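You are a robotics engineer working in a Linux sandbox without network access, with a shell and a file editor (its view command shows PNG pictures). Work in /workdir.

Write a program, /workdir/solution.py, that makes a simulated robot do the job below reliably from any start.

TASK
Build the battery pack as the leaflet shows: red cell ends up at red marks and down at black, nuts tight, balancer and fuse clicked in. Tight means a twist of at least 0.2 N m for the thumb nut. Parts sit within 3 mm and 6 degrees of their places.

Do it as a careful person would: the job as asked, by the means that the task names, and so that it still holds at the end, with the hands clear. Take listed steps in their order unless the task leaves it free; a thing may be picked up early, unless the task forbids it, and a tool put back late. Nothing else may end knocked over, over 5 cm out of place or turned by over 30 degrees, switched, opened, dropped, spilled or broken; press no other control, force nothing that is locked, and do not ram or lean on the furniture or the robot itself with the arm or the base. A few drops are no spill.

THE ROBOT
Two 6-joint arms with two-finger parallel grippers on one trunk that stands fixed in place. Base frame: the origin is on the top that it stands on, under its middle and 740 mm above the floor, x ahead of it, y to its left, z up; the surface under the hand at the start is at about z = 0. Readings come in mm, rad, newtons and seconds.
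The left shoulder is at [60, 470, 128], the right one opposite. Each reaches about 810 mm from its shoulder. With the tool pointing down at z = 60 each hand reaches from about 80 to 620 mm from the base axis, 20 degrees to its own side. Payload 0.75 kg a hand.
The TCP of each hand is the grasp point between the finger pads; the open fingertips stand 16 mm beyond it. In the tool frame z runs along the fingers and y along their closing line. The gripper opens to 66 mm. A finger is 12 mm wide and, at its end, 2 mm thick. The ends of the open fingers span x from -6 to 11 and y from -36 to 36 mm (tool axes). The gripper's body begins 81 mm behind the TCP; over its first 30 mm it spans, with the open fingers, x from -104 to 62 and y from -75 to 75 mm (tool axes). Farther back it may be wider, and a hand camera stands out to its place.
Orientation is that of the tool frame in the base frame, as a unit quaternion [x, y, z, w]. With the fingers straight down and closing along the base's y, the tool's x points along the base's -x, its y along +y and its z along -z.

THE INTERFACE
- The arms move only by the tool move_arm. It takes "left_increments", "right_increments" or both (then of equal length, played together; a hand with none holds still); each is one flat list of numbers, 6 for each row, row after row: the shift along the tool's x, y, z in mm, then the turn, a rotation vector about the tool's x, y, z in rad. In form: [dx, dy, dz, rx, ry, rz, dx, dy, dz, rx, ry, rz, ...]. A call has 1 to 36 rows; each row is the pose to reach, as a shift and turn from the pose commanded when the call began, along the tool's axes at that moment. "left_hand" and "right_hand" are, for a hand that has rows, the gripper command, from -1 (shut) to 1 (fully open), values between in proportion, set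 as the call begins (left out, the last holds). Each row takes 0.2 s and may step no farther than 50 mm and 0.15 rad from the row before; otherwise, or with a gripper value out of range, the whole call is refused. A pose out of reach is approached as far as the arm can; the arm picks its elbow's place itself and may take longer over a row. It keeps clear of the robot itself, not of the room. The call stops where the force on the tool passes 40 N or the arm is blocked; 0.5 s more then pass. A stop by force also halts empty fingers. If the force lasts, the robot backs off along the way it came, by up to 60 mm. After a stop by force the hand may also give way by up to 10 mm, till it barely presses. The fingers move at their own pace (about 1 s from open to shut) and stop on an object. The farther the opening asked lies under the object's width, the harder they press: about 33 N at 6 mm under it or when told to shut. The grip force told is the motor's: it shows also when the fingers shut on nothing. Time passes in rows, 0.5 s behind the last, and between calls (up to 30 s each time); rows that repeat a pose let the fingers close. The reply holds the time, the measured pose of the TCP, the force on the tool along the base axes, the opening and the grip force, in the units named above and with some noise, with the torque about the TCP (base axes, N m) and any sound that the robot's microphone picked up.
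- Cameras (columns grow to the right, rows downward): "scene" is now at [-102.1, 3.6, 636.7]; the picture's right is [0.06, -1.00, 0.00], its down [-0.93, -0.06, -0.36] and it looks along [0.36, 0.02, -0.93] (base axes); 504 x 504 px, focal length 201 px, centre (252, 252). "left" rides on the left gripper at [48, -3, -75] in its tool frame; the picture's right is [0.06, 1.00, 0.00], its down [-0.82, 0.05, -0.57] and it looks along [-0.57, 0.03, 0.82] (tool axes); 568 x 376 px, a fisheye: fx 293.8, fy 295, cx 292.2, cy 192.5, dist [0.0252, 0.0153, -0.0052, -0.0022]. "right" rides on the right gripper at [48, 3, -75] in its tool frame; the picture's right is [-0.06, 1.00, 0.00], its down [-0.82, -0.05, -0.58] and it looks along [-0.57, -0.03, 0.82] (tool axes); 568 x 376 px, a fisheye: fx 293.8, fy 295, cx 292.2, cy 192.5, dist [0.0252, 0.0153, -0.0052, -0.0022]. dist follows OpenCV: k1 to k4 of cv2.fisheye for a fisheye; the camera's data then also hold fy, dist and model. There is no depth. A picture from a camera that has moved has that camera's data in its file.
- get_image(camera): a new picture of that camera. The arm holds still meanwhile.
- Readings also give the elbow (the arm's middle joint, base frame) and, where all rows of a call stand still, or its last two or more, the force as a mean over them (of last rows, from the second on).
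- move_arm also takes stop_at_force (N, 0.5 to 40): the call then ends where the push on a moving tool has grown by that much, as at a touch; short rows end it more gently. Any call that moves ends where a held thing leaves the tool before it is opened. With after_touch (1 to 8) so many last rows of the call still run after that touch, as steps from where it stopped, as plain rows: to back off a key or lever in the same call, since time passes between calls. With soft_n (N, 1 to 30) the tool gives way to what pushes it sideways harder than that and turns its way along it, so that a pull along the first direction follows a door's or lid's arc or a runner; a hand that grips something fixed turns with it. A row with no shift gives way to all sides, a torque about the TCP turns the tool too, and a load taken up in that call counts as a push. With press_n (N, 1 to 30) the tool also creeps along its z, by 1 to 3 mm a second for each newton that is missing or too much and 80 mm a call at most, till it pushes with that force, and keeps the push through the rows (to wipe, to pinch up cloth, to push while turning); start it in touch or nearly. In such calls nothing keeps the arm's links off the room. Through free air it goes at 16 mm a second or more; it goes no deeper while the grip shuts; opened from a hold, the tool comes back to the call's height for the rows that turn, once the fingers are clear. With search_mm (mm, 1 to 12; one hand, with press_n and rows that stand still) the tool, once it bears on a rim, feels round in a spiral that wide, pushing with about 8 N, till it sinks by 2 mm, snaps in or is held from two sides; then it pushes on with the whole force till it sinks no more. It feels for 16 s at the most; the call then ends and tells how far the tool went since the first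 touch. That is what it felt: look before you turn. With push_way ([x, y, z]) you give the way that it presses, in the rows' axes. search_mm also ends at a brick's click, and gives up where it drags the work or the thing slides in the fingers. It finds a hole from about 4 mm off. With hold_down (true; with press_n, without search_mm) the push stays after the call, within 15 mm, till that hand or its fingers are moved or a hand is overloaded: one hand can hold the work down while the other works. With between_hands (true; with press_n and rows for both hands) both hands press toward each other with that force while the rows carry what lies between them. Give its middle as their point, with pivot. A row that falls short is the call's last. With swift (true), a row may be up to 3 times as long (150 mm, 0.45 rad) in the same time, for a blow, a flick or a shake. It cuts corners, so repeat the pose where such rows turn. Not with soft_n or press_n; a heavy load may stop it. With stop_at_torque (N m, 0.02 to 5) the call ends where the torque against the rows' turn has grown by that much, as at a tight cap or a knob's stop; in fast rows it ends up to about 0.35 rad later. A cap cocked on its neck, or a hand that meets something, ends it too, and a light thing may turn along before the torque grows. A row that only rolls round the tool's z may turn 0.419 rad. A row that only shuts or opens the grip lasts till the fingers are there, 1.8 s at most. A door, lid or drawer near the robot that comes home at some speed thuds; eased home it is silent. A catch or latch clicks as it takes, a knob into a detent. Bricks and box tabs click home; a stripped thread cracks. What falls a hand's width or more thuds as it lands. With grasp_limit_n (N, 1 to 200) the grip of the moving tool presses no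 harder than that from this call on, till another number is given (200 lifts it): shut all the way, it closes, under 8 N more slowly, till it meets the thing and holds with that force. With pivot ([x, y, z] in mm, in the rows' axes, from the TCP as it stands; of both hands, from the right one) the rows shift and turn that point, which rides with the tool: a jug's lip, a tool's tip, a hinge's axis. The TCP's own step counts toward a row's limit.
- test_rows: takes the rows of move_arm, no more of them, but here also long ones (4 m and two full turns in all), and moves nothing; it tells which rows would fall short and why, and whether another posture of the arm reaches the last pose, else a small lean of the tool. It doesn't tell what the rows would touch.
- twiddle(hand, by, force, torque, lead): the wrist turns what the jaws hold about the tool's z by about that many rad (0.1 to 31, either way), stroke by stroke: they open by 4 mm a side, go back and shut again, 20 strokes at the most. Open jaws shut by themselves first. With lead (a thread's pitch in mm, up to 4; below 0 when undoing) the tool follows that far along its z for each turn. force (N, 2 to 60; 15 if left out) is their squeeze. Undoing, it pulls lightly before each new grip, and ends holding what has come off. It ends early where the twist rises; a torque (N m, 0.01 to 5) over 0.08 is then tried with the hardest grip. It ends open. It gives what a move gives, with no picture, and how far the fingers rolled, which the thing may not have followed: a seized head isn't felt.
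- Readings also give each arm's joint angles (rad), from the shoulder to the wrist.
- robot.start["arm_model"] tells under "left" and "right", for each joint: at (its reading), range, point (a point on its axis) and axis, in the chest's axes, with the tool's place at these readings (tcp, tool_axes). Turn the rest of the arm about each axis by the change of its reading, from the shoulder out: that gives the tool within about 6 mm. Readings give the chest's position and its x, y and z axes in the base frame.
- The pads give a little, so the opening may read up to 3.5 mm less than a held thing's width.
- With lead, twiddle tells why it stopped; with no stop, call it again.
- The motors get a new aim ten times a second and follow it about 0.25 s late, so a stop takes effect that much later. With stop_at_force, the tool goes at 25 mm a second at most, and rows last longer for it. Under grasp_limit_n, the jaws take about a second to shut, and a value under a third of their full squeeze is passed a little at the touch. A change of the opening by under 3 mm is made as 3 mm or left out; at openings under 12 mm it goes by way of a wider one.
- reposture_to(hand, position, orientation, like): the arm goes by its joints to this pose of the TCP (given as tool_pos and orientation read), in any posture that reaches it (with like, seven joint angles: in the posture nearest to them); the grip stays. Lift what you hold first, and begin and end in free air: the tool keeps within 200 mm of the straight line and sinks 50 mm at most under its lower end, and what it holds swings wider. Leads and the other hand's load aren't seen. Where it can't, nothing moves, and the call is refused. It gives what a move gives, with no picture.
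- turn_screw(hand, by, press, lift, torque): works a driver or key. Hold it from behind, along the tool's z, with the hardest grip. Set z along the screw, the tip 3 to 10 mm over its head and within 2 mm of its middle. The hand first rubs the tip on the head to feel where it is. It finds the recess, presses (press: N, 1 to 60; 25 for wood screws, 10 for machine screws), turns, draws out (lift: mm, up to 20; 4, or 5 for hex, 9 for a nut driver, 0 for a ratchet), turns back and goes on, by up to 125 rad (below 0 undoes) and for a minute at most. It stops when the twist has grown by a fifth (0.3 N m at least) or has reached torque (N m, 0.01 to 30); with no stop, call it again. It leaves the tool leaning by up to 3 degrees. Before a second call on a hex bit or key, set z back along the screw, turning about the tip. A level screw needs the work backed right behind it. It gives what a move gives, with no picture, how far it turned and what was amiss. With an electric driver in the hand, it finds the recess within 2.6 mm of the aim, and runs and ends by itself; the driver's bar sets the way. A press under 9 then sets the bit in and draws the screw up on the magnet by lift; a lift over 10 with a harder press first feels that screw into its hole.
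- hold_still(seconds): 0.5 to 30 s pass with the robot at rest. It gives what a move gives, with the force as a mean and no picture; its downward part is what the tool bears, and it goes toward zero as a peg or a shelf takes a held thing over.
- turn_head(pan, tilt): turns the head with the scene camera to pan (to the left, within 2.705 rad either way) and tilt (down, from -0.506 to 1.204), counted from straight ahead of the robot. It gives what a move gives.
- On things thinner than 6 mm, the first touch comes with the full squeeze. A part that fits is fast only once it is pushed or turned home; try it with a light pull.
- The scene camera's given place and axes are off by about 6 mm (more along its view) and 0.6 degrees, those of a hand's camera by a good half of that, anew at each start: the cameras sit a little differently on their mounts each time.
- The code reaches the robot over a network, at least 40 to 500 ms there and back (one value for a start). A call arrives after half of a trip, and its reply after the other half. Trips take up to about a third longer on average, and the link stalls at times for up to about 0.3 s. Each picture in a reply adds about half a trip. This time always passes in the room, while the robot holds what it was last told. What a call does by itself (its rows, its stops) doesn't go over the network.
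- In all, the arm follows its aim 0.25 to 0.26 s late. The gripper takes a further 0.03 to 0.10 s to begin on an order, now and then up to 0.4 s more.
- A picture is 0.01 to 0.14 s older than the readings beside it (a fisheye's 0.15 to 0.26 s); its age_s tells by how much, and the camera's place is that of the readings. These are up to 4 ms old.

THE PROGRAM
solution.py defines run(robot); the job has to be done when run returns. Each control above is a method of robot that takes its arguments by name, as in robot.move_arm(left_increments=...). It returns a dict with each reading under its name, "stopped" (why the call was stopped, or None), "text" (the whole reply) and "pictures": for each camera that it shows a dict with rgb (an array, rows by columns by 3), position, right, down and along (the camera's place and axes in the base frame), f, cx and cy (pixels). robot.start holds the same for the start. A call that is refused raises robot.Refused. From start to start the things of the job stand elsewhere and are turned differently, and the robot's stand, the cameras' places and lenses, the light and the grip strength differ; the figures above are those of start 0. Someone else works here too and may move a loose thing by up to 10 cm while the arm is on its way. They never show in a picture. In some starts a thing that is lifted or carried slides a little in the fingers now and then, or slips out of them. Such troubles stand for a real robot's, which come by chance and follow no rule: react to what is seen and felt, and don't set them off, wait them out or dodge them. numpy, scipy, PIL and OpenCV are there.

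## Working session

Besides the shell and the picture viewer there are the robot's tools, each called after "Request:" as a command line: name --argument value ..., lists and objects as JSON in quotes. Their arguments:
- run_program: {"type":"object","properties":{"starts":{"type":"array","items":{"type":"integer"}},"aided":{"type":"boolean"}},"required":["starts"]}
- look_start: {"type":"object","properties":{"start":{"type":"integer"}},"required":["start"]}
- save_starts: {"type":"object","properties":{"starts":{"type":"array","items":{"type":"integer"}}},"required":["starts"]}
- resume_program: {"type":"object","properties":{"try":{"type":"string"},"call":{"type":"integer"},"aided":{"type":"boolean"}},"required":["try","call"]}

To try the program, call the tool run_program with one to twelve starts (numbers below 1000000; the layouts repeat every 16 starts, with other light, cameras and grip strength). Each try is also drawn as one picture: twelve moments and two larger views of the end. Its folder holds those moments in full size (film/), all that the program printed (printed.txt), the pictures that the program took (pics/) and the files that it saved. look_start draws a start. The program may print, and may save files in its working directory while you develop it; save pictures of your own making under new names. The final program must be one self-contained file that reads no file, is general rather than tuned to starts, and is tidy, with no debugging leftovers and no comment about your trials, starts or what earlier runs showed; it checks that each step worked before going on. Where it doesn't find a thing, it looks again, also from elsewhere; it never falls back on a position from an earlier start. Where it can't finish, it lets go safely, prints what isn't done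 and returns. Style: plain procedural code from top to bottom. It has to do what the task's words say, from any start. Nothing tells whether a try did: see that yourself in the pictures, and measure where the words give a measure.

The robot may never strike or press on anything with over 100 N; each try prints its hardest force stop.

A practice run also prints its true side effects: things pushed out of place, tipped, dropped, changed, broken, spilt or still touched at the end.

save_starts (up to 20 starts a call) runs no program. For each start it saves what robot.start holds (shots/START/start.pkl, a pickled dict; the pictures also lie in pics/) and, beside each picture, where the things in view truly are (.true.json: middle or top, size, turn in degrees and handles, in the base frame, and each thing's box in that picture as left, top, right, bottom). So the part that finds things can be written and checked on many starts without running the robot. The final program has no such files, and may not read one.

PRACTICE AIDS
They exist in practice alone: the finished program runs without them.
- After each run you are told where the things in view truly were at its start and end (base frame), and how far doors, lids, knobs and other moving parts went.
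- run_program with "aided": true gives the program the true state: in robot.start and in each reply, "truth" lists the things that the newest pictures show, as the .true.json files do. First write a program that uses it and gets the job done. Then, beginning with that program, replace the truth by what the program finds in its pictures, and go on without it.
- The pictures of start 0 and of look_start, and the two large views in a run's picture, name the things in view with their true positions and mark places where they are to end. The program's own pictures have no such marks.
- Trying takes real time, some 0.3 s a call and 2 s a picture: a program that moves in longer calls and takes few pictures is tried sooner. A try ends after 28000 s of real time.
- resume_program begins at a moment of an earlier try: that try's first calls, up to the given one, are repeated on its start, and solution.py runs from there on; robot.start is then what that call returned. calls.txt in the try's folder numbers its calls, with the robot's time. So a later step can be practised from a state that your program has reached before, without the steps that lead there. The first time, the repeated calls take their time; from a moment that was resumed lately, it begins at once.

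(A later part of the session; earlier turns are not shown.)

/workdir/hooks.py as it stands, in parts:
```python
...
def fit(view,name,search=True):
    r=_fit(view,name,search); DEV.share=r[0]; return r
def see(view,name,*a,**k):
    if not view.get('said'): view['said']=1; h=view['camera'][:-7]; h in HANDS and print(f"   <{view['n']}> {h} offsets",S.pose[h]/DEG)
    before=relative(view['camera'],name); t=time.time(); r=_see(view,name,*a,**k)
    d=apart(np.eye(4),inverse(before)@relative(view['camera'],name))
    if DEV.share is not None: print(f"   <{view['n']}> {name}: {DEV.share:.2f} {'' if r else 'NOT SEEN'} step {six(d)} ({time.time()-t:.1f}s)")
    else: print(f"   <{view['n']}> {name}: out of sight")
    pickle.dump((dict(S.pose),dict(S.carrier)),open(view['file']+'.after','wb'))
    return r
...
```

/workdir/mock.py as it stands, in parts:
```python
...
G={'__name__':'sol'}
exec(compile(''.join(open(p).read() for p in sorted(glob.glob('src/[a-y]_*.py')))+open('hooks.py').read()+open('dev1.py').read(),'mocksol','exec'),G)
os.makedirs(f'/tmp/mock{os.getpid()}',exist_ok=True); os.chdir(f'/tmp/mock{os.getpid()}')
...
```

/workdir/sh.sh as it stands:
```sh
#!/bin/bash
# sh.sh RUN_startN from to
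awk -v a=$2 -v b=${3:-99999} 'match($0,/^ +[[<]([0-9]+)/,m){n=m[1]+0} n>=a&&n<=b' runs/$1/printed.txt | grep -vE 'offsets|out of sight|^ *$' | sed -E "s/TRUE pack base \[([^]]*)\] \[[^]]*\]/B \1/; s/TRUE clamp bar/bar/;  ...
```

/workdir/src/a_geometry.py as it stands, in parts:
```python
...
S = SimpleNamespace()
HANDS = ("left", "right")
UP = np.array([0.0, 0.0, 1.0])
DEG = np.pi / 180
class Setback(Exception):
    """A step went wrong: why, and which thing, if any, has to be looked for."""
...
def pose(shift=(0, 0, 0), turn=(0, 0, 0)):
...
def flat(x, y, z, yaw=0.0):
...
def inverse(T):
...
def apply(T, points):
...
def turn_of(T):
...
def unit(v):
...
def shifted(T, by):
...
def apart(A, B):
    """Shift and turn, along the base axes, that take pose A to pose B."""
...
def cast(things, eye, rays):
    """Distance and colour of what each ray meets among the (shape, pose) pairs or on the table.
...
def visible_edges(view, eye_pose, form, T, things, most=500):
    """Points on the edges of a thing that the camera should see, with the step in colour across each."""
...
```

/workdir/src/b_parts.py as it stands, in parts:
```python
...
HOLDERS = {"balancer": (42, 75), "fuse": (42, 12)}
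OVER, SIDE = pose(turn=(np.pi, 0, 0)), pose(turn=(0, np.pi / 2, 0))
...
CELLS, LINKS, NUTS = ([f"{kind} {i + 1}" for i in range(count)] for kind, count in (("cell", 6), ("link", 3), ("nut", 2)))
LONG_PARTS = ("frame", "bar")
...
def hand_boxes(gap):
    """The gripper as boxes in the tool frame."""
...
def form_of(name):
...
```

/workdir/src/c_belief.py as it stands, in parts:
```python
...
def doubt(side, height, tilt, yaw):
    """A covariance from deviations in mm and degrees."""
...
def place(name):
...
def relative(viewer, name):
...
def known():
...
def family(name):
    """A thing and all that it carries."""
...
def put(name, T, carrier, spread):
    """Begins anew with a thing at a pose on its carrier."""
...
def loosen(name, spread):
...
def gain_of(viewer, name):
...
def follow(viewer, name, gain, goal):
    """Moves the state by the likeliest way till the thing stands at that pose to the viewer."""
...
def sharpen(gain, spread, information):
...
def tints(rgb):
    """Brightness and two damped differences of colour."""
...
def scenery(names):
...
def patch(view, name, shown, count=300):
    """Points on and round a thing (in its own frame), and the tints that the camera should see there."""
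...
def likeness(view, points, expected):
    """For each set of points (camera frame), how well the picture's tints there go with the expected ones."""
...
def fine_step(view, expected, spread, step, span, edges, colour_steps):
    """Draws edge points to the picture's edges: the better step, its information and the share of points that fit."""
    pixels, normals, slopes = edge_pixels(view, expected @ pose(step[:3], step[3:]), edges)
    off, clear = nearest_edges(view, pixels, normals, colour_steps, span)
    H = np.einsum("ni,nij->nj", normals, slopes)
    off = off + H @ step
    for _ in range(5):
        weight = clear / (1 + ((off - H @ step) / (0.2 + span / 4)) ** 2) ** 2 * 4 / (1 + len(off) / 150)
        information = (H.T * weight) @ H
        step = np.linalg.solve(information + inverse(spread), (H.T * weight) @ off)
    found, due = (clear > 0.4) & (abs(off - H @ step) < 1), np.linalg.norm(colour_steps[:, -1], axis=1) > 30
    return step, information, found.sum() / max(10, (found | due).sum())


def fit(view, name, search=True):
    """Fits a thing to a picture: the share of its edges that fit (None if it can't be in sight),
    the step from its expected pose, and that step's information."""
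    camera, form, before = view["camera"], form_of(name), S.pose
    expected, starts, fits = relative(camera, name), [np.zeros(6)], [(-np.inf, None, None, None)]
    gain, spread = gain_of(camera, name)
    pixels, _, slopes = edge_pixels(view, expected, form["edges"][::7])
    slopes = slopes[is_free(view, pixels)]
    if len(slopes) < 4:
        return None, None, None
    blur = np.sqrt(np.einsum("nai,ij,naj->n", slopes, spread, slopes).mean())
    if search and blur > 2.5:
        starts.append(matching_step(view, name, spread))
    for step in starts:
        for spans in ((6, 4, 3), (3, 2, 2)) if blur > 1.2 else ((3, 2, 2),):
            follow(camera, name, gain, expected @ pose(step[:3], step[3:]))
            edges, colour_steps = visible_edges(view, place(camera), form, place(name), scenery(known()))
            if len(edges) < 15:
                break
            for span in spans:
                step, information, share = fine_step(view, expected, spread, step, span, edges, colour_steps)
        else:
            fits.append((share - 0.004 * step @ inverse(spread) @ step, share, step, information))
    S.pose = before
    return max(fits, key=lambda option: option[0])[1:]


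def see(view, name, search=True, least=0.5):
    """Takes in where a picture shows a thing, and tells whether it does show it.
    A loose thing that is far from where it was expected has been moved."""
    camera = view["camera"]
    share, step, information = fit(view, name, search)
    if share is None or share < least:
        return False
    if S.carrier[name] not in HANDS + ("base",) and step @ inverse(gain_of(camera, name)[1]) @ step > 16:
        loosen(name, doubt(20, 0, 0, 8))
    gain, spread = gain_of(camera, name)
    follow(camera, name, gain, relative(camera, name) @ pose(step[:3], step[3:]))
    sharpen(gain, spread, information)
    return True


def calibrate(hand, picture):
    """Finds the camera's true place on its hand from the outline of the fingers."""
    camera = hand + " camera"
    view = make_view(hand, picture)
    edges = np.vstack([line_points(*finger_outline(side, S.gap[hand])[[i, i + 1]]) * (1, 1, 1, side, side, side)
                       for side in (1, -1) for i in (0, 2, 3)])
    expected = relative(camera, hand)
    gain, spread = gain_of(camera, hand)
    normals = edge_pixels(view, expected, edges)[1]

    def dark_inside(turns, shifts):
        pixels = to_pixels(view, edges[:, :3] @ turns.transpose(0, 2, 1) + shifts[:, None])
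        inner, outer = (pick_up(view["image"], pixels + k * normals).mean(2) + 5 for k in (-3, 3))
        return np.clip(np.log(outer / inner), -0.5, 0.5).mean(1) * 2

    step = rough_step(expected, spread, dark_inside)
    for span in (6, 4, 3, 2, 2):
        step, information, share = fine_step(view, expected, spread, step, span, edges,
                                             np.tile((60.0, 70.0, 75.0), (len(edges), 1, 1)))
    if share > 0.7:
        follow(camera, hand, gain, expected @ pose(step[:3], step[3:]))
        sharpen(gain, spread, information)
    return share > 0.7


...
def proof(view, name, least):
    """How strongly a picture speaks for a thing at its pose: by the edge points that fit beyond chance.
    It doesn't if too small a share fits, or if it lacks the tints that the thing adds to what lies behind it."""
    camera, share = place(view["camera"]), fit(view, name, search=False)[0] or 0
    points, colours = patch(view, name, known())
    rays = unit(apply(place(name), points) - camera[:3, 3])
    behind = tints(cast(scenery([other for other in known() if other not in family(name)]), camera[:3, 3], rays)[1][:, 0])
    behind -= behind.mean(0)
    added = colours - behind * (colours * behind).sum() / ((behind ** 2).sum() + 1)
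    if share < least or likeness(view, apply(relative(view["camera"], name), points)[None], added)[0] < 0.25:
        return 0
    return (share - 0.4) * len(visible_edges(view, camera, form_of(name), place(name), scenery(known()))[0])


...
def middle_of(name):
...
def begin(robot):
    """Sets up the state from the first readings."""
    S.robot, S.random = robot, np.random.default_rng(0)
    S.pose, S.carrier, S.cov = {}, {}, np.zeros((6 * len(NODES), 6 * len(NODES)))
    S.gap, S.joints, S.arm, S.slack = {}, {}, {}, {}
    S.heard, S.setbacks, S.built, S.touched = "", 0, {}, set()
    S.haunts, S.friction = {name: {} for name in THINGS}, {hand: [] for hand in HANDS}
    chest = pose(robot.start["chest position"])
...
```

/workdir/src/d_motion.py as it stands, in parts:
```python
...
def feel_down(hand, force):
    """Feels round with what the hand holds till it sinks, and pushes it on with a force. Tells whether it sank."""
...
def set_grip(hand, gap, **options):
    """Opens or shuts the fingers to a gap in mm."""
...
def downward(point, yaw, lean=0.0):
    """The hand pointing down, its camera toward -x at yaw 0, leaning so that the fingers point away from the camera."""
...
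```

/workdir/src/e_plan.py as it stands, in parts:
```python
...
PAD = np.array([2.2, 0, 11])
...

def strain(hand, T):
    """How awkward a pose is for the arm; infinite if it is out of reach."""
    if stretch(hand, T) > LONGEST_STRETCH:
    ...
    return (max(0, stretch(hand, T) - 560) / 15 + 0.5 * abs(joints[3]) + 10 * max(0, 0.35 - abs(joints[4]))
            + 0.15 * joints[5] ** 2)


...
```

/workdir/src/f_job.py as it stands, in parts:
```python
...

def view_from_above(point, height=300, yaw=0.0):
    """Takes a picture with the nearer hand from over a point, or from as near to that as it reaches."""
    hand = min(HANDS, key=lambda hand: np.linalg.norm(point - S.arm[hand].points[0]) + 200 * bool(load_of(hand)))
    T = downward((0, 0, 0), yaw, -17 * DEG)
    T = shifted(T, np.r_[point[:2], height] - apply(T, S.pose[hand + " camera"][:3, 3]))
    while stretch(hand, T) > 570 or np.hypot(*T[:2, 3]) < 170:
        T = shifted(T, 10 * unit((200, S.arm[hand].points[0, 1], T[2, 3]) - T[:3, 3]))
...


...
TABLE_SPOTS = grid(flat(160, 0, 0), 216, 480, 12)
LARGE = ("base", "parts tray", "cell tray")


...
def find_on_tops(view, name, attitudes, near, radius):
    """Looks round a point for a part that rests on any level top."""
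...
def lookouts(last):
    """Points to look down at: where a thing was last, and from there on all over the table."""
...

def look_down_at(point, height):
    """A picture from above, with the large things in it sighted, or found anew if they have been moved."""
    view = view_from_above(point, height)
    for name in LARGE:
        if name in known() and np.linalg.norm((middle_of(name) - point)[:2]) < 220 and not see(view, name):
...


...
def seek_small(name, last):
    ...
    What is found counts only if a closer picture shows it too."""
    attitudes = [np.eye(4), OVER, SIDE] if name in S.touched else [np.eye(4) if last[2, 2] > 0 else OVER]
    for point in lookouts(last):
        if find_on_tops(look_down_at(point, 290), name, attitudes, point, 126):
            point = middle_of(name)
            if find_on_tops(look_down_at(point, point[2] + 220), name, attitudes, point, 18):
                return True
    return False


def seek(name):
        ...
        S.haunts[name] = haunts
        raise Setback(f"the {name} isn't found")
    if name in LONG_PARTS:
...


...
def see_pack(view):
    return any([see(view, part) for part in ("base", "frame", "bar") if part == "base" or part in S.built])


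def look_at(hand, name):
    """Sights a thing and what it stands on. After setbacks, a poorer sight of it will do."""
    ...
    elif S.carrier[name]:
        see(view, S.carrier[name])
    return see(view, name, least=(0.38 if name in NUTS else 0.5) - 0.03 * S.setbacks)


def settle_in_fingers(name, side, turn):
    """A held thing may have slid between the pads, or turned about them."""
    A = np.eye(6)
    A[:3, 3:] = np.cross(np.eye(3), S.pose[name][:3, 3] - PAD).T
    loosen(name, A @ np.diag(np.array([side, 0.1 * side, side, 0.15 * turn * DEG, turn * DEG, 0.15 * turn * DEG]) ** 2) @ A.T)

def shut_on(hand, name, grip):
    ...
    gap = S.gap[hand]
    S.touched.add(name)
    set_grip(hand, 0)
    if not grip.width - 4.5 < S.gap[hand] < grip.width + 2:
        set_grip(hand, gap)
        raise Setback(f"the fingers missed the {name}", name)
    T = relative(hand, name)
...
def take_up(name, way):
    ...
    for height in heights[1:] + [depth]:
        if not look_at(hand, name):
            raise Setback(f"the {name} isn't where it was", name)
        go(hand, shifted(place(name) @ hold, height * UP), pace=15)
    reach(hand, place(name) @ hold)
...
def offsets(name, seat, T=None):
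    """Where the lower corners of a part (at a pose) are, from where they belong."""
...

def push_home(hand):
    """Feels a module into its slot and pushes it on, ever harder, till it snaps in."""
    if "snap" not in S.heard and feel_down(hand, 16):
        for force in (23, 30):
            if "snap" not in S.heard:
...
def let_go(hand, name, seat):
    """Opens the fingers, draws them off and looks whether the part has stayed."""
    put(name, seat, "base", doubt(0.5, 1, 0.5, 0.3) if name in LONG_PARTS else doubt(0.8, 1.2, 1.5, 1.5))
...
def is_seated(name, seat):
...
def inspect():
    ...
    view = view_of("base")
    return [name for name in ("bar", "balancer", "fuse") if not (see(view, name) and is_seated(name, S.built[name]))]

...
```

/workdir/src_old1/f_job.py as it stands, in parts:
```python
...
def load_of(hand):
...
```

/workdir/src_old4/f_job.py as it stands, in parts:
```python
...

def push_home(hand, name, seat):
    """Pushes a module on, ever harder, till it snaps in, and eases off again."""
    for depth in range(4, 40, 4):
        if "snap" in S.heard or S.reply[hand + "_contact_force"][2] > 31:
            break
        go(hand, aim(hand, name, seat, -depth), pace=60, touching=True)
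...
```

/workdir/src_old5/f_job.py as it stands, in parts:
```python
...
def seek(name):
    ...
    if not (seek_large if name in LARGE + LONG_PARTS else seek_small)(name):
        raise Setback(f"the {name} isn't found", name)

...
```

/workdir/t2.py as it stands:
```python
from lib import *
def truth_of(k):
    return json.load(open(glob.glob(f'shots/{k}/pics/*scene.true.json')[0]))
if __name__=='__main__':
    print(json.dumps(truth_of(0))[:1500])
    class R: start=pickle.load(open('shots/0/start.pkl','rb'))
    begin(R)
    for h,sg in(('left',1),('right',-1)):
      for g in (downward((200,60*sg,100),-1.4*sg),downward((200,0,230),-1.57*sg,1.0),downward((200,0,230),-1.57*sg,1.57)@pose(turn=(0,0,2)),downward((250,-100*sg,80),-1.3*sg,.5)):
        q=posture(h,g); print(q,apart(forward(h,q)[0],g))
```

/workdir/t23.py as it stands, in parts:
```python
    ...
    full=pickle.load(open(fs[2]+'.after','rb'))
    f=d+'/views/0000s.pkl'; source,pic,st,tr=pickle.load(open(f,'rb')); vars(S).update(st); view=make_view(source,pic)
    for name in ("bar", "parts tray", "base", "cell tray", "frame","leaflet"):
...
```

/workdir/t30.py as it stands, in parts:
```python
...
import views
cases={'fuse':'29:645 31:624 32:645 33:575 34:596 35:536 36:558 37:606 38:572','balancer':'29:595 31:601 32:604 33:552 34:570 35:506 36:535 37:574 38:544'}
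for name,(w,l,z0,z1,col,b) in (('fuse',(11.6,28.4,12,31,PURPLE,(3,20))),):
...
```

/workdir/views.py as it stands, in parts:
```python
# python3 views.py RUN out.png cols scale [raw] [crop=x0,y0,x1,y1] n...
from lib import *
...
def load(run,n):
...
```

```bash
cd /workdir && grep -aE 'NOT SEEN' runs/028_start{29,31,32,33,34,35,36,37,38}/printed.txt | sed -E 's/runs.028_start//; s/.printed.txt: +/ /; s/step.*//; s/NOT SEEN//' | awk '{a[$1]=a[$1]" "$2$3$4$5} END{for(k in a) print k":"a[k]}' | sort | cut -c1-900
```

```text
29: <208>frame:0.15 <322>nut1:0.51 <595>frame:0.47 <597>frame:0.39 <606>frame:0.06 <609>frame:0.46 <611>frame:0.28 <624>frame:0.27 <626>frame:0.43 <635>frame:0.48 <645>frame:0.39 <647>frame:0.35 <647>fuse:0.46 <657>frame:0.24 <660>frame:0.41
31: <78>cell4:0.44 <78>cell4:0.39 <80>cell4:0.34 <80>cell4:0.31 <84>cell4:0.29 <84>cell4:0.25 <87>cell4:0.40 <87>cell4:0.40 <89>cell4:0.29 <89>cell4:0.29 <94>cell4:0.26 <94>cell4:0.24 <97>cell4:0.49 <99>cell4:0.25 <99>cell4:0.30 <103>cell4:0.25 <103>cell4:0.26 <167>cell6:0.39 <222>frame:0.46 <265>link1:0.00 <267>link1:0.00 <624>frame:0.28 <624>bar:0.36 <626>frame:0.13 <634>frame:0.41 <637>frame:0.05 <639>frame:0.29 <646>frame:0.42 <649>base:0.17 <649>frame:0.28 <649>fuse:0.55 <651>base:0.18 <651>frame:0.18 <663>base:0.21 <663>frame:0.16 <666>base:0.08 <666>frame:0.30 <666>fuse:0.51 <668>frame:0.17 <676>frame:0.12 <679>frame:0.04 <681>frame:0.11 <688>frame:0.18 <691>frame:0.40 <693>frame:0.25 <702>frame:0.42 <705>frame:0.49 <708>fuse:0.22
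32: <144>base:0.19 <156>cell6:0.41 <315>frame:0.02 <604>frame:0.48 <606>frame:0.17 <615>frame:0.11 <618>frame:0.32 <620>frame:0.44 <631>frame:0.00 <634>frame:0.34 <645>frame:0.24 <647>frame:0.31 <656>frame:0.00 <659>frame:0.38
33: <303>frame:0.47 <371>frame:0.49 <373>frame:0.48 <378>frame:0.45 <537>balancer:0.12 <554>frame:0.34 <561>frame:0.32 <564>frame:0.48 <575>bar:0.02 <577>bar:0.00 <577>fuse:0.50 <590>fuse:0.49
34: <323>frame:0.00 <570>frame:0.38 <572>frame:0.31 <583>frame:0.00 <586>frame:0.40 <596>frame:0.43 <596>fuse:0.50 <596>fuse:0.38 <598>frame:0.18 <604>frame:0.13 <607>frame:0.23
35: <142>cell6:0.50 <191>frame:0.35 <506>frame:0.26 <508>frame:0.31 <526>frame:0.38 <536>frame:0.40 <538>frame:0.41 <544>frame:0.00 <547>frame:0.44
36: <321>frame:0.48 <326>frame:0.49 <384>frame:0.47 <535>frame:0.50 <537>frame:0.41 <545>frame:0.40 <548>frame:0.36 <558>bar:0.00 <560>bar:0.00 <571>bar:0.21
37: <118>cell3:0.54 <562>balancer:0.30 <594>fuse:0.35 <606>frame:0.44 <608>frame:0.39 <608>fuse:0.48 <619>frame:0.06 <619>fuse:0.53 <622>frame:0.42
38: <111>cell3:0.50 <145>cell6:0.53 <544>frame:0.46 <574>frame:0.37 <587>frame:0.30 <589>frame:0.39 <589>bar:0.48 <598>frame:0.21 <601>frame:0.49
```

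```bash
cd /workdir && export OMP_NUM_THREADS=1; python3 mv.py a 3 1.15 028_33:537,590 028_37:562,594 028_31:708 028_32:144; ./sh.sh 028_start37 558 570 | head -30; ./sh.sh 028_start33 533 545 | head -20
```

```text
 [558] r r6 {tq: 0.34} t=1052.5 p=[234.5, -88.6, 129.5] F=[-2, -5.9, 0.3] gap=24.2 
TURN nut 2 lim 0.34 stop False twist 0.28 count 109.00
 [559] r r2 {h: 0.272} t=1053.8 p=[233.5, -87.7, 129.8] F=[-3.4, -4.5, -1.3] gap=42.1 
 [560] r r5 t=1055.5 p=[232.7, -87.6, 176.9] F=[-0.2, 1.1, -4.1] gap=42.1 
== mark 13 call 560 t=1055.5 real=2296
 TRUE base [203, 16, 58] [0, 116] -83 0; bar [225, 19, 104] [98, 109] -83 0; nut [211, 126, 116] [109, 123] -80 0; nut [237, -89, 115] [108, 123] -97 0; module [293, -182, 30] [10, 49] -85 0; fuse [29
--- 14 balancer
 [561] r r25 {h: 0.818} t=1061.9 p=[298.8, -179.1, 110.8] F=[1.4, 1.1, 2.8] gap=60.2 
 <562> parts tray: 0.76 step [-0.2 -0.1 0.1 0.2 0.2 0.2] 
 <562> balancer: 0.30 NOT SEEN step [-0. 0. 0. -0. -0. -0.] 
Setback: the balancer isn't where it was
 [563] r r12 {h: 1.0} t=1065.9 p=[317, -180.7, 147.5] F=[-7.6, -6, -1.3] gap=65.9 
 <564> base: 0.76 step [ 0. 0.7 -2.4 -0.2 -0. -0.1] 
 <564> parts tray: 0.98 step [ 0.2 -0.7 1.3 0. 0.1 0. ] 
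 <564> balancer: 0.67 step [-2.8 -0.2 0.8 0.4 -1. -0.2] 
 [565] r r12 {h: 0.818} t=1071.3 p=[293.6, -181.9, 111.3] F=[0.8, 0, 2.4] gap=60.1 
 <566> parts tray: 0.78 step [ 0.1 -0.1 0. 0.1 -0. 0. ] 
 <566> balancer: 0.87 step [-0.4 -0.6 0.1 -1. 0.4 0. ] 
 [567] r r4 t=1073.9 p=[293.3, -182.4, 71.8] F=[1.7, 1.1, 4.1] gap=60.1 
 <568> parts tray: 0.75 step [-0.2 -0.1 0.2 -0. -0. 0.1] 
 <568> balancer: 0.82 step [ 0.1 0.1 -0.1 -0. -0.3 -0.2] 
 [569] r r2 t=1075.5 p=[293.4, -182.1, 71.3] F=[-2.7, -3.8, -0.4] gap=60.1 
 [570] r r5 t=1077.3 p=[294.2, -181.8, 52.6] F=[0, -0.2, 3.6] gap=60.1 
 [533] l r5 {tq: 0.34} t=975.3 p=[293.3, 194.3, 132.5] F=[-3.5, 4.7, 0] gap=24.3 
TURN nut 2 lim 0.34 stop False twist 0.11 count 109.05
 [534] l r2 {h: 0.272} t=976.5 p=[294.2, 193.2, 132.5] F=[-3.3, 4.3, -1.8] gap=41.4 
 [535] l r5 t=978.1 p=[295.3, 194.7, 182.8] F=[0.6, 0.2, -5.1] gap=41.4 
== mark 13 call 535 t=978.1 real=2220
 TRUE base [225, 103, 58] [0, 116] -113 0; bar [246, 94, 104] [98, 109] -113 0; nut [288, 193, 116] [109, 123] 76 0; nut [202, -5, 115] [108, 122] -134 0; module [223, -135, 30] [10, 49] -72 0; fuse [
--- 14 balancer
 [536] l r19 {h: -0.090} t=984.6 p=[226.1, -133.2, 102.8] F=[-3, 12.8, -1.2] gap=30.4 
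 <537> parts tray: 0.96 step [-1.2 5. -4.7 1. -0. -0.1] 
 <537> balancer: 0.12 NOT SEEN step [ 0. -0. 0. 0. 0. 0.] 
Setback: the balancer isn't where it was
 [538] l r23 t=990.7 p=[226.9, 386.7, 196.8] F=[3.4, -3.3, 2.6] gap=30.4 
 [539] r r15 {h: 1.0} t=994.4 p=[251.5, -132.5, 140.9] F=[-4.9, -6.4, -2.3] gap=66.1 
 <540> parts tray: 0.98 step [-0.8 1.1 -1.5 0.5 0.1 -0.1] 
 <540> balancer: 1.00 step [-2.9 -0.8 1.5 -0.2 -1. 0.1] 
 [541] r r15 t=1001.2 p=[228.6, -374.2, 199.1] F=[3.2, 2.9, 2.5] gap=66.1 
 [542] l r23 {h: -0.090} t=1006.5 p=[225, -129.7, 92.2] F=[1.4, -1.8, 4] gap=30.4 
 <543> parts tray: 0.92 step [ 0.1 -3.9 4.8 -0.8 0.2 0. ] 
 <543> balancer: 0.92 step [-0.4 0.2 0.1 -0.1 0.6 0.1] 
 [544] l r3 t=1008.5 p=[223.3, -132.1, 67] F=[4.6, -18.1, -1.1] gap=30.4 
```

View /workdir/v/a.png

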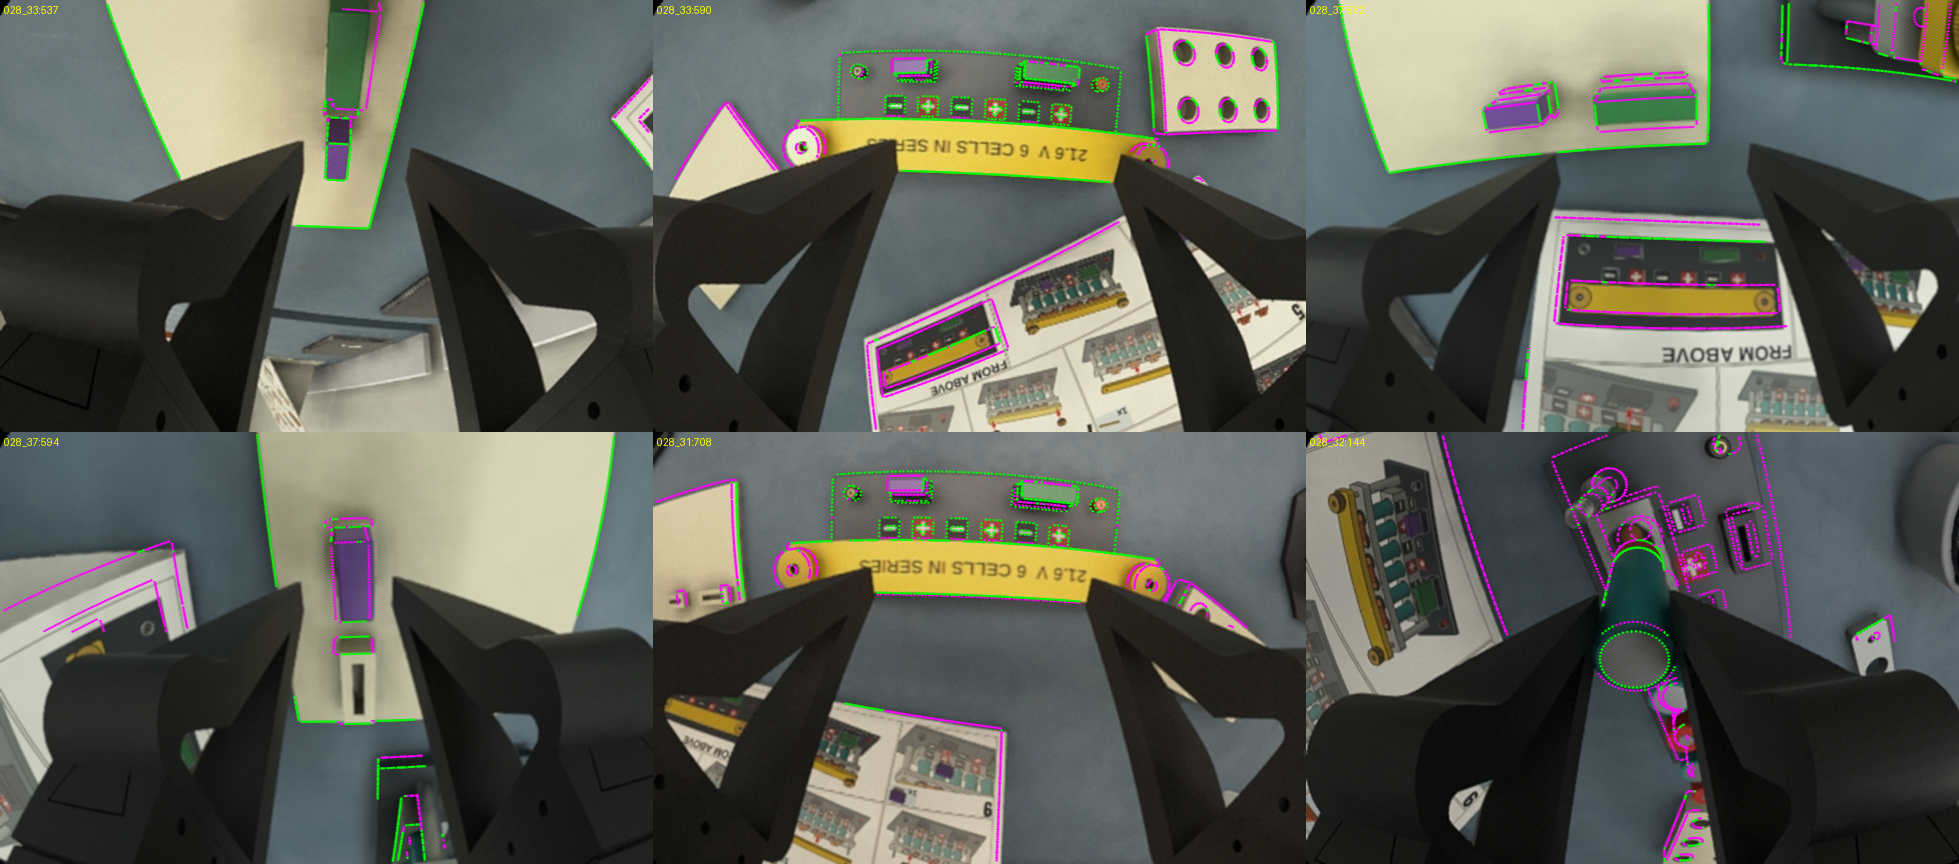

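```bash
cd /workdir && python3 - <<'E'
import re
def sub(path,a,b,n=1):
    t=open(path).read(); assert t.count(a)==n,(path,a,t.count(a)); open(path,'w').write(t.replace(a,b))
C='src/c_belief.py'
sub(C,'''    """Draws edge points to the picture's edges: the better step, its information and the share of points that fit."""''',
'''    """Draws edge points to the picture's edges: the better step, its information, how many points count
    and the share of them that fit."""''')
sub(C,'''    return step, information, found.sum() / max(10, (found | due).sum())
''','''    count = max(10, (found | due).sum())
    return SimpleNamespace(step=step, information=information, count=count, share=found.sum() / count)
''')
sub(C,'''    """Fits a thing to a picture: the share of its edges that fit (None if it can't be in sight),
    the step from its expected pose, and that step's information."""''','''    """The best fit of a thing to a picture, as a step from its expected pose; None if it can't be in sight."""''')
sub(C,'''[np.zeros(6)], [(-np.inf, None, None, None)]''','''[np.zeros(6)], []''')
sub(C,'''        return None, None, None
''','''        return None
''')
sub(C,'''                step, information, share = fine_step(view, expected, spread, step, span, edges, colour_steps)
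        else:
            fits.append((share - 0.004 * step @ inverse(spread) @ step, share, step, information))
    S.pose = before
    return max(fits, key=lambda option: option[0])[1:]
''','''                match = fine_step(view, expected, spread, step, span, edges, colour_steps)
                step = match.step
        else:
            fits.append(match)
    S.pose = before
    return max(fits, key=lambda match: match.share - 0.004 * match.step @ inverse(spread) @ match.step, default=None)
''')
sub(C,'''    camera = view["camera"]
    share, step, information = fit(view, name, search)
    if share is None or share < least:
        return False
    if S.carrier[name] not in HANDS + ("base",) and step @ inverse(gain_of(camera, name)[1]) @ step > 16:
        loosen(name, doubt(20, 0, 0, 8))
    gain, spread = gain_of(camera, name)
    follow(camera, name, gain, relative(camera, name) @ pose(step[:3], step[3:]))
    sharpen(gain, spread, information)
    return True
''','''    camera, match = view["camera"], fit(view, name, search)
    if not match or match.share < least:
        return False
    if S.carrier[name] not in HANDS + ("base",) and match.step @ inverse(gain_of(camera, name)[1]) @ match.step > 16:
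        loosen(name, doubt(20, 0, 0, 8))
    take_in(camera, name, match)
    return True


def take_in(camera, name, match):
    gain, spread = gain_of(camera, name)
    follow(camera, name, gain, relative(camera, name) @ pose(match.step[:3], match.step[3:]))
    sharpen(gain, spread, match.information)


def sight(view, name, least=0.5):
    """Sees a thing where it is expected, or else where a nudge may have left it."""
    cov = S.cov.copy()
    if see(view, name, least=least):
        return True
    loosen(name, doubt(5, 0.5, 0.3, 3))
    if see(view, name, least=least + 0.1):
        return True
    S.cov = cov
    return False
''')
sub(C,'''    expected = relative(camera, hand)
    gain, spread = gain_of(camera, hand)
''','''    expected, spread = relative(camera, hand), gain_of(camera, hand)[1]
''')
sub(C,'''        step, information, share = fine_step(view, expected, spread, step, span, edges,
                                             np.tile((60.0, 70.0, 75.0), (len(edges), 1, 1)))
    if share > 0.7:
        follow(camera, hand, gain, expected @ pose(step[:3], step[3:]))
        sharpen(gain, spread, information)
    return share > 0.7
''','''        match = fine_step(view, expected, spread, step, span, edges, np.tile((60.0, 70.0, 75.0), (len(edges), 1, 1)))
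        step = match.step
    if match.share > 0.7:
        take_in(camera, hand, match)
    return match.share > 0.7
''')
sub(C,'''    camera, share = place(view["camera"]), fit(view, name, search=False)[0] or 0
    points, colours = patch(view, name, known())
    rays = unit(apply(place(name), points) - camera[:3, 3])
    behind = tints(cast(scenery([other for other in known() if other not in family(name)]), camera[:3, 3], rays)[1][:, 0])
''','''    eye, match = place(view["camera"])[:3, 3], fit(view, name, search=False)
    if not match or match.share < least:
        return 0
    points, colours = patch(view, name, known())
    rays = unit(apply(place(name), points) - eye)
    behind = tints(cast(scenery([other for other in known() if other not in family(name)]), eye, rays)[1][:, 0])
''')
sub(C,'''    if share < least or likeness(view, apply(relative(view["camera"], name), points)[None], added)[0] < 0.25:
        return 0
    return (share - 0.4) * len(visible_edges(view, camera, form_of(name), place(name), scenery(known()))[0])
''','''    if likeness(view, apply(relative(view["camera"], name), points)[None], added)[0] < 0.25:
        return 0
    return (match.share - 0.4) * match.count
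''')
sub(C,'''S.heard, S.setbacks, S.built, S.touched = "", 0, {}, set()''','''S.heard, S.setbacks, S.built, S.touched, S.pushed = "", 0, {}, set(), set()''')

P='src/e_plan.py'
sub(P,'''def strain(hand, T):
''','''def shoulder_room(hand, T):
    """How far a hand at this pose stays from the core of its own shoulder."""
    core = apply(inverse(T), S.arm[hand].points[0] * (1, 1, 0) + np.outer(range(20, 101, 10), UP))
    boxes = hand_boxes(30)[:, None]
    return np.linalg.norm(np.clip(core, boxes[:, :, 0], boxes[:, :, 1]) - core, axis=2).min()


def strain(hand, T):
''')
sub(P,'''            + 0.15 * joints[5] ** 2)
''','''            + 0.15 * joints[5] ** 2 + 0.5 * max(0, 104 - shoulder_room(hand, T)))
''')

J='src/f_job.py'
sub(J,'''def view_from_above(point, height=300, yaw=0.0):
    """Takes a picture with the nearer hand from over a point, or from as near to that as it reaches."""
    hand = min(HANDS, key=lambda hand: np.linalg.norm(point - S.arm[hand].points[0]) + 200 * bool(load_of(hand)))
    T = downward((0, 0, 0), yaw, -17 * DEG)
    T = shifted(T, np.r_[point[:2], height] - apply(T, S.pose[hand + " camera"][:3, 3]))
''','''def view_from_above(point, height=300, yaw=0.0, slant=0.0):
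    """Takes a picture with the nearer hand from over a point, or from as near to that as it reaches.
    A slant draws the camera back, so that other things glare."""
    hand = min(HANDS, key=lambda hand: np.linalg.norm(point - S.arm[hand].points[0]) + 200 * bool(load_of(hand)))
    T = downward((0, 0, 0), yaw, slant - 17 * DEG)
    eye = apply(flat(*point[:2], height, yaw), ((point[2] - height) * np.tan(slant), 0, 0))
    T = shifted(T, eye - apply(T, S.pose[hand + " camera"][:3, 3]))
''')
sub(J,'''LARGE = ("base", "parts tray", "cell tray")
''','''LARGE, SLANTS = ("base", "parts tray", "cell tray"), (25 * DEG, 0.0)
''')
sub(J,'''def look_down_at(point, height):''','''def look_down_at(point, height, slant=0.0):''')
sub(J,'''    view = view_from_above(point, height)
''','''    view = view_from_above(point, height, slant=slant)
''')
sub(J,'''    attitudes = [np.eye(4), OVER, SIDE] if name in S.touched else [np.eye(4) if last[2, 2] > 0 else OVER]
    for point in lookouts(last):
        if find_on_tops(look_down_at(point, 290), name, attitudes, point, 126):
            point = middle_of(name)
            if find_on_tops(look_down_at(point, point[2] + 220), name, attitudes, point, 18):
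                return True
    return False
''','''    upset = name in S.touched or S.setbacks > 3
    attitudes = [np.eye(4), OVER, SIDE] if upset else [np.eye(4) if last[2, 2] > 0 else OVER]
    for point, slant in itertools.product(lookouts(last), SLANTS):
        if find_on_tops(look_down_at(point, 290, slant), name, attitudes, point, 126):
            spot = middle_of(name)
            if any(find_on_tops(look_down_at(spot, spot[2] + 200, closer), name, attitudes, spot, 18) for closer in SLANTS):
                return True
    return False
''')
sub(J,'''        raise Setback(f"the {name} isn't found")''','''        raise Setback(f"the {name} isn't found", name)''')
sub(J,'''    return any([see(view, part) for part in ("base", "frame", "bar") if part == "base" or part in S.built])
''','''    return any([sight(view, "base")] + [see(view, part) for part in LONG_PARTS if part in S.built])
''')
sub(J,'''        see(view, S.carrier[name])
    return see(view, name, least=(0.38 if name in NUTS else 0.5) - 0.03 * S.setbacks)
''','''        sight(view, S.carrier[name])
    return sight(view, name, least=(0.38 if name in NUTS else 0.5) - 0.03 * S.setbacks)
''')
sub(J,'''    """A held thing may have slid between the pads, or turned about them."""
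    A = np.eye(6)
''','''    """A held thing may have slid between the pads, or turned about them; a flat module hardly turns till it is pushed."""
    A, turn = np.eye(6), turn * (0.1 if name in HOLDERS and name not in S.pushed else 1)
''')
sub(J,'''    S.touched.add(name)
    set_grip(hand, 0)
''','''    set_grip(hand, 0)
    if S.gap[hand] > 1:
        S.touched.add(name)
''')
sub(J,'''def push_home(hand):
    """Feels a module into its slot and pushes it on, ever harder, till it snaps in."""
    if "snap" not in S.heard and feel_down(hand, 16):
''','''def push_home(hand, name, seat):
    """Feels a module into its slot and, once it is in, pushes it on, ever harder, till it snaps home."""
    S.pushed.add(name)
    if "snap" not in S.heard and (feel_down(hand, 16) or offsets(name, seat)[:, 2].mean() < 6):
''')
sub(J,'''            push_home(hand)
''','''            push_home(hand, name, seat)
''')
sub(J,'''    if not look_at(hand, name):
        raise Setback(f"the {name} isn't seen in its place", name)
''','''    if not (look_at(hand, name) and is_seated(name, seat)):
        raise Setback(f"the {name} isn't seen in its place", name)
''')
sub(J,'''if not (see(view, name) and is_seated''','''if not (sight(view, name, least=0.4) and is_seated''')
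sub('hooks.py','DEV.share=r[0]; return r','DEV.share=r.share if r else None; return r')
E
cat lib.py | head -50; grep -n "fit(" t15.py t21.py t23.py mock.py
```

```text
import glob,pickle,sys,time,json,os
for _p in sorted(glob.glob('/workdir/src/[a-y]_*.py')): exec(compile(open(_p).read(),_p,'exec'))
from show import grid as sheet
np.set_printoptions(precision=2,suppress=True,linewidth=200)
def overlay(view,rgb,names=None,sc=2):
    im=cv2.resize(np.uint8(rgb),None,fx=sc,fy=sc,interpolation=cv2.INTER_CUBIC); cam=view['camera']
    for n in names or known():
        e,st=visible_edges(view,place(cam),form_of(n),place(n),scenery(known()))
        if not len(e): continue
        px,nr,_=edge_pixels(view,relative(cam,n),e); o,w=nearest_edges(view,px,nr,st,2)
        for u,ok in zip(px,(w>.4)&(abs(o)<1)): cv2.circle(im,(int((u[0]+.5)*sc*16-8),int((u[1]+.5)*sc*16-8)),9,(0,255,0) if ok else (255,0,255),-1,cv2.LINE_AA,4)
    return im
t23.py:11:    r=_fit(*a,**k); L.append(round(float(r[0] or 0),2)); return r
```

```bash
cd /workdir && python3 - <<'E'
def sub(path,a,b,n=1):
    t=open(path).read(); assert t.count(a)==n,(path,a,t.count(a)); open(path,'w').write(t.replace(a,b))
J='src/f_job.py'
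sub(J,'''    """Opens the fingers, draws them off and looks whether the part has stayed."""''','''    """Opens the fingers, draws them off and looks whether the part has stayed; a module's snap has told that."""''')
sub(J,'''    if not (look_at(hand, name) and is_seated(name, seat)):
''','''    if name not in HOLDERS and not (look_at(hand, name) and is_seated(name, seat)):
''')
sub('t23.py','round(float(r[0] or 0),2)','round(float(r.share if r else 0),2)')
sub('views.py','vars(S).update(st)','S.pushed=set(); vars(S).update(st)')
E
cat > t32.py <<'E'
from views import *
import views,lib
_f=lib.fit; L=[]
def ff(*a,**k):
    r=_f(*a,**k); L.append(round(float(r.share),2) if r else None); return r
lib.fit=ff
for c in '33:537:balancer 37:562:balancer 37:594:fuse 32:144:base 31:649:base 31:651:base 31:663:base 31:666:base 31:708:fuse 33:590:fuse 29:322:nut_1 31:265:link_1'.split():
    r,n,name=c.split(':'); name=name.replace('_',' '); f,source,pic,v=load('runs/028_start'+r,n); L.clear()
    if S.carrier[name]: sight(v,S.carrier[name]); L.append('|')
    A=S.pose[name].copy(); ok=sight(v,name,0.4 if n in('708','590') else 0.5); d=apart(A,S.pose[name])
    print(c,ok,L,d[:3],d[3:]/DEG)
cases={'fuse':'29:645 31:624 32:645 33:575 34:596 35:536 36:558 37:606 38:572','balancer':'29:595 31:601 32:604 33:552 34:570 35:506 36:535 37:574 38:544'}
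for name in cases:
    out=[];zs=[];sh=[]
    for c in cases[name].split():
        r,n=c.split(':'); f,source,pic,v=load('runs/028_start'+r,n)
        put(name,S.pose[name],S.carrier[name],doubt(.4,.4,.4,.4)); settle_in_fingers(name,1,2)
        A=S.pose[name].copy(); see_pack(v); settle_in_fingers(name,2,4); ok=see(v,name,least=0.4); sh.append(L[-1])
        D=S.pose[name]@inverse(A); out.append(turn_of(D)[1]/DEG if ok else np.nan); zs.append((apply(D,PAD)-PAD)[[0,2]])
    print(name,np.round(out,1),sh,'\nxz',np.round(zs,1).T)
E
export OMP_NUM_THREADS=1; python3 t32.py; cat t3.py | head -40
```

```text
33:537:balancer True [0.97, '|', 0.12, 1.0] [-2.83 -0.56  0.59] [ 0.78 -0.19  0.35]
37:562:balancer True [0.76, '|', 0.3, 0.75] [-2.81 -0.37  0.73] [-0.29 -0.8  -0.28]
37:594:fuse True [0.85, '|', 0.35, 0.64] [-1.7  -0.22  0.23] [ 0.04  0.24 -0.08]
32:144:base True [0.19, 0.9] [0.71 1.41 0.03] [-0.05 -0.01  0.34]
31:649:base True [0.18, 0.69] [-5.18 -6.41  0.  ] [ 0.07 -0.13 -0.26]
31:651:base True [0.17, 0.65] [-2.99 -6.16  0.73] [ 0.02 -0.26 -0.08]
31:663:base True [0.2, 0.65] [-2.71 -6.47  0.49] [-0.13 -0.18 -0.08]
31:666:base True [0.07, 0.79] [-3.43 -5.43 -0.44] [ 0.33 -0.33  0.04]
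31:708:fuse True [0.86, '|', 0.23, 0.67] [ 2.6   0.36 -0.2 ] [ 0.03 -0.09 -0.29]
33:590:fuse True [0.91, '|', 0.68] [ 0.08  0.18 -0.42] [ 0.02 -0.1  -0.02]
from lib import *
from t2 import truth_of
KN={'pack base':'base','cell frame':'frame','clamp bar':'bar','balancer module':'balancer','fuse':'fuse','round cell':'cell','cell link':'link','thumb nut':'nut','cell carrier':'cell tray','pack parts board':'parts tray'}
def setup(k):
    class R: start=pickle.load(open(f'shots/{k}/start.pkl','rb'))
    begin(R); cnt={}
    for t in truth_of(k)['things']:
        if t['name'] not in KN: continue
        kind=KN[t['name']]; cnt[kind]=cnt.get(kind,0)+1; n=kind+(f' {cnt[kind]}' if kind in('cell','link','nut') else '')
        T=flat(*t['centre'][:2],t['foot_top_z'][0],(t['yaw']+90)*DEG)
        if t['tilt']>90: T=flat(0,0,70)@T@OVER
        put(n,T,None,0)
    view=make_view('scene',R.start['pictures']['scene'])
    keep={n:S.pose[n] for n in THINGS[4:]}
    for n in ('parts tray','cell tray'):
        if n not in known():
            for m in keep: S.pose[m]=NOWHERE
            if n=='cell tray':
                for cell, hole in zip(CELLS, TRAY_HOLES): put(cell, flat(*hole, 5), "cell tray", 0)
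            find(view,n,rests_of(n),TABLE_SPOTS,least=.5)
            for m in keep: put(m,keep[m],None,0)
            T=place(n); yaw=yaw_of(T)
            if n=='cell tray': S.pose[n]=flat(*np.mean([keep[c][:2,3] for c in CELLS],0),0,yaw)
            else: yaw=yaw_of(keep['fuse']); S.pose[n]=flat(*keep['fuse'][:2,3],0,yaw)@flat(-42,-12,0)
    find(view, "leaflet", rests_of("leaflet"), grid(flat(380, 0, 0), 100, 260, 15), least=0.5)
if __name__=='__main__':
  for k in map(int,sys.argv[1:]):
    setup(k); t=time.time(); out=[]
    for kind,seat in STEPS:
        if seat is None: continue
        n=next_part(kind,seat); ways=plan(n,seat); s=kind[:3]+':'
        if not ways:
            grip=grips_of(n)[0]
            on_bar = [apply(place("base"), (ROW, y, ON_BAR)) for y in range(-60, 61, 20) if "bar" in S.built]
            for spot in sorted([*on_bar, *free_spots()], key=lambda spot: abs(spot[1]) - 2 * spot[2])[:150]:
                T = flat(*spot, np.pi / 2)
                if all(best_turn(hand, n, T, grip.hand, grip.width + 16)[0] < 4 for hand in HANDS): 
                    put(n,T,None,0); s+=f'relay({spot[0]:.0f},{spot[1]:.0f},{spot[2]:.0f})'; ways=plan(n,seat); break
        s+='>'.join(f"{w.hand[0]}{w.grip.width:.0f}/{w.grip.price:.0f}" for w in ways) if ways else 'NONE'
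        out.append(s); put(n,seat,'base',0); S.built[n]=seatTraceback (most recent call last):
  File "/workdir/t32.py", line 9, in <module>
    if S.carrier[name]: sight(v,S.carrier[name]); L.append('|')
                        ~~~~~^^^^^^^^^^^^^^^^^^^
  File "/workdir/src/c_belief.py", line 259, in sight
    if see(view, name, least=least):
       ~~~^^^^^^^^^^^^^^^^^^^^^^^^^
  File "/workdir/src/c_belief.py", line 241, in see
    camera, match = view["camera"], fit(view, name, search)
                                    ~~~^^^^^^^^^^^^^^^^^^^^
  File "/workdir/t32.py", line 5, in ff
    r=_f(*a,**k); L.append(round(float(r.share),2) if r else None); return r
  File "/workdir/src/c_belief.py", line 213, in fit
    camera, form, before = view["camera"], form_of(name), S.pose
                                           ~~~~~~~^^^^^^
  File "/workdir/src/b_parts.py", line 88, in form_of
    return FORMS[kind_of(name)]
           ~~~~~^^^^^^^^^^^^^^^
KeyError: 'right'
```

```bash
cd /workdir && sed -i 's/ 29:322:nut_1 31:265:link_1//; s/^for c in .33:537.*:$/for c in []:/' t32.py && export OMP_NUM_THREADS=1; python3 t32.py & python3 t3.py 0 1 2 3 4 5 6 7 8 9 10 11 12 13 14 15; wait
```

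```text
0 True cel:l21/0 cel:l21/0 cel:l21/0 cel:l21/0 cel:l21/0 cel:l21/0>r21/0 fra:l32/0 lin:r16/2 lin:r16/0 lin:r16/0 bar:r32/1 nut:relay(229,6,109)l26/0 nut:r26/0 bal:r14/1 fus:r12/0 10.9
fuse [-0.   0.6  0.3 -0.5  nan  1.1  0.2 -0.4  0. ] [0.5, 0.63, 0.63, 0.69, 0.39, 0.7, 0.69, 0.53, 0.69] 
xz [[-0.6  1.7  0.4 -0.6  0.  -0.1 -0.7 -0.6  0.1]
 [ 1.7 -1.8  1.8  2.3  0.  -0.6  1.6  2.6  0.9]]
balancer [-0.3  2.7  0.2 -0.7  0.3 -0.8 -0.9  0.1 -0.4] [0.9, 0.8, 0.68, 0.96, 0.81, 0.9, 0.76, 0.74, 0.87] 
xz [[-0.3  0.7  0.1  0.5  1.5  0.2 -0.1 -0.4  0.4]
 [ 0.6  0.1  0.5  0.9  4.6 -0.2  0.8  0.7  0.1]]
1 True cel:l21/0 cel:l21/0 cel:l21/0 cel:l21/0 cel:l21/0 cel:l21/0>r21/0 fra:l32/0 lin:l16/2 lin:r16/1 lin:r16/0 bar:r32/1 nut:relay(222,38,109)l26/0 nut:r26/0 bal:l14/2 fus:r29/0 11.9
2 True cel:l21/0 cel:l21/0 cel:l21/0 cel:l21/0 cel:l21/0 cel:l21/0>r21/0 fra:l32/0 lin:r16/2 lin:r16/1 lin:r16/0 bar:r32/1 nut:relay(229,-4,109)l26/0 nut:r26/0 bal:r14/2 fus:r12/0 10.9
3 True cel:l21/0 cel:l21/0 cel:l21/0 cel:l21/0 cel:l21/1 cel:l21/0>r21/0 fra:l32/0 lin:l16/3 lin:r16/1 lin:r16/0 bar:r32/1 nut:relay(187,45,109)l26/0 nut:r26/0 bal:r14/4 fus:r12/0 13.3
4 True cel:l21/0 cel:l21/0 cel:l21/0 cel:l21/0 cel:l21/1 cel:l21/0>r21/0 fra:l32/0 lin:r16/1 lin:r16/0 lin:r16/2 bar:r32/0 nut:relay(193,-7,109)l26/0 nut:r26/0 bal:r14/1 fus:r12/0 11.8
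5 True cel:l21/0 cel:l21/0 cel:l21/0 cel:l21/0 cel:l21/1 cel:l21/0>r21/0 fra:l32/0 lin:r16/1 lin:r16/0 lin:r16/0 bar:r32/0 nut:relay(227,-1,109)l26/0 nut:r26/0 bal:r14/0 fus:r12/0 11.6
6 True cel:l21/0 cel:l21/0 cel:l21/0 cel:l21/0 cel:l21/0 cel:l21/0>r21/0 fra:l32/0 lin:l16/2 lin:r16/1 lin:r16/0 bar:r32/1 nut:relay(222,34,109)l26/0 nut:r26/0 bal:r14/2 fus:r12/0 10.3
7 True cel:l21/0 cel:l21/0 cel:l21/0 cel:l21/0 cel:l21/0 cel:l21/0>r21/0 fra:l32/0 lin:r16/2 lin:r16/1 lin:r16/0 bar:r32/1 nut:relay(245,-6,109)l26/0 nut:r26/0 bal:r14/1 fus:r12/0 10.0
8 True cel:l21/0 cel:l21/0 cel:l21/1 cel:l21/0 cel:l21/1 cel:l21/0>r21/0 fra:l32/0 lin:r16/0 lin:r16/0 lin:r16/1 bar:r32/0 nut:relay(243,6,109)l26/0 nut:r26/0 bal:r44/0 fus:r12/0 10.4
9 True cel:l21/0 cel:l21/0 cel:l21/0 cel:l21/0 cel:l21/0 cel:l21/0>r21/0 fra:l32/0 lin:r16/1 lin:r16/0 lin:r16/0 bar:r32/0 nut:relay(237,-9,109)l26/0 nut:r26/0 bal:r44/1 fus:r29/0 9.6
10 True cel:l21/0 cel:l21/0 cel:l21/0 cel:l21/0 cel:l21/0 cel:l21/0>r21/0 fra:l32/0 lin:r16/2 lin:r16/1 lin:r16/0 bar:r32/1 nut:relay(236,-9,109)l26/0 nut:r26/0 bal:r14/1 fus:r12/0 10.3
11 True cel:l21/0 cel:l21/0 cel:l21/0 cel:l21/0 cel:l21/0 cel:l21/0>r21/0 fra:l32/0 lin:r16/0 lin:r16/0 lin:r24/2 bar:r32/0 nut:relay(200,-1,109)l26/0 nut:r26/0 bal:r44/0 fus:r12/0 8.6
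12 True cel:l21/0 cel:l21/0 cel:l21/1 cel:l21/0 cel:l21/1 cel:l21/0>r21/0 fra:l32/0 lin:r16/0 lin:r16/0 lin:r24/3 bar:r32/0 nut:relay(210,9,109)l26/0 nut:r26/0 bal:r44/0 fus:r12/0 10.0
13 True cel:l21/0 cel:l21/0 cel:l21/0 cel:l21/0 cel:l21/0 cel:l21/0>r21/0 fra:l32/0 lin:r16/2 lin:r16/1 lin:r16/0 bar:r32/1 nut:relay(226,4,109)l26/0 nut:r26/0 bal:r14/2 fus:r12/0 11.6
14 True cel:l21/0 cel:l21/0 cel:l21/1 cel:l21/0 cel:l21/1 cel:l21/0>r21/0 fra:l32/0 lin:r16/0 lin:r16/0 lin:r24/3 bar:r32/0 nut:relay(222,-5,109)l26/0 nut:r26/0 bal:r44/0 fus:r12/0 10.3
15 True cel:l21/0 cel:l21/0 cel:l21/0 cel:l21/0 cel:l21/0 cel:l21/0>r21/0 fra:l32/0 lin:r16/1 lin:r16/0 lin:r16/0 bar:r32/0 nut:relay(210,-0,109)l26/0 nut:r26/0 bal:r44/0 fus:r29/0 8.1
```

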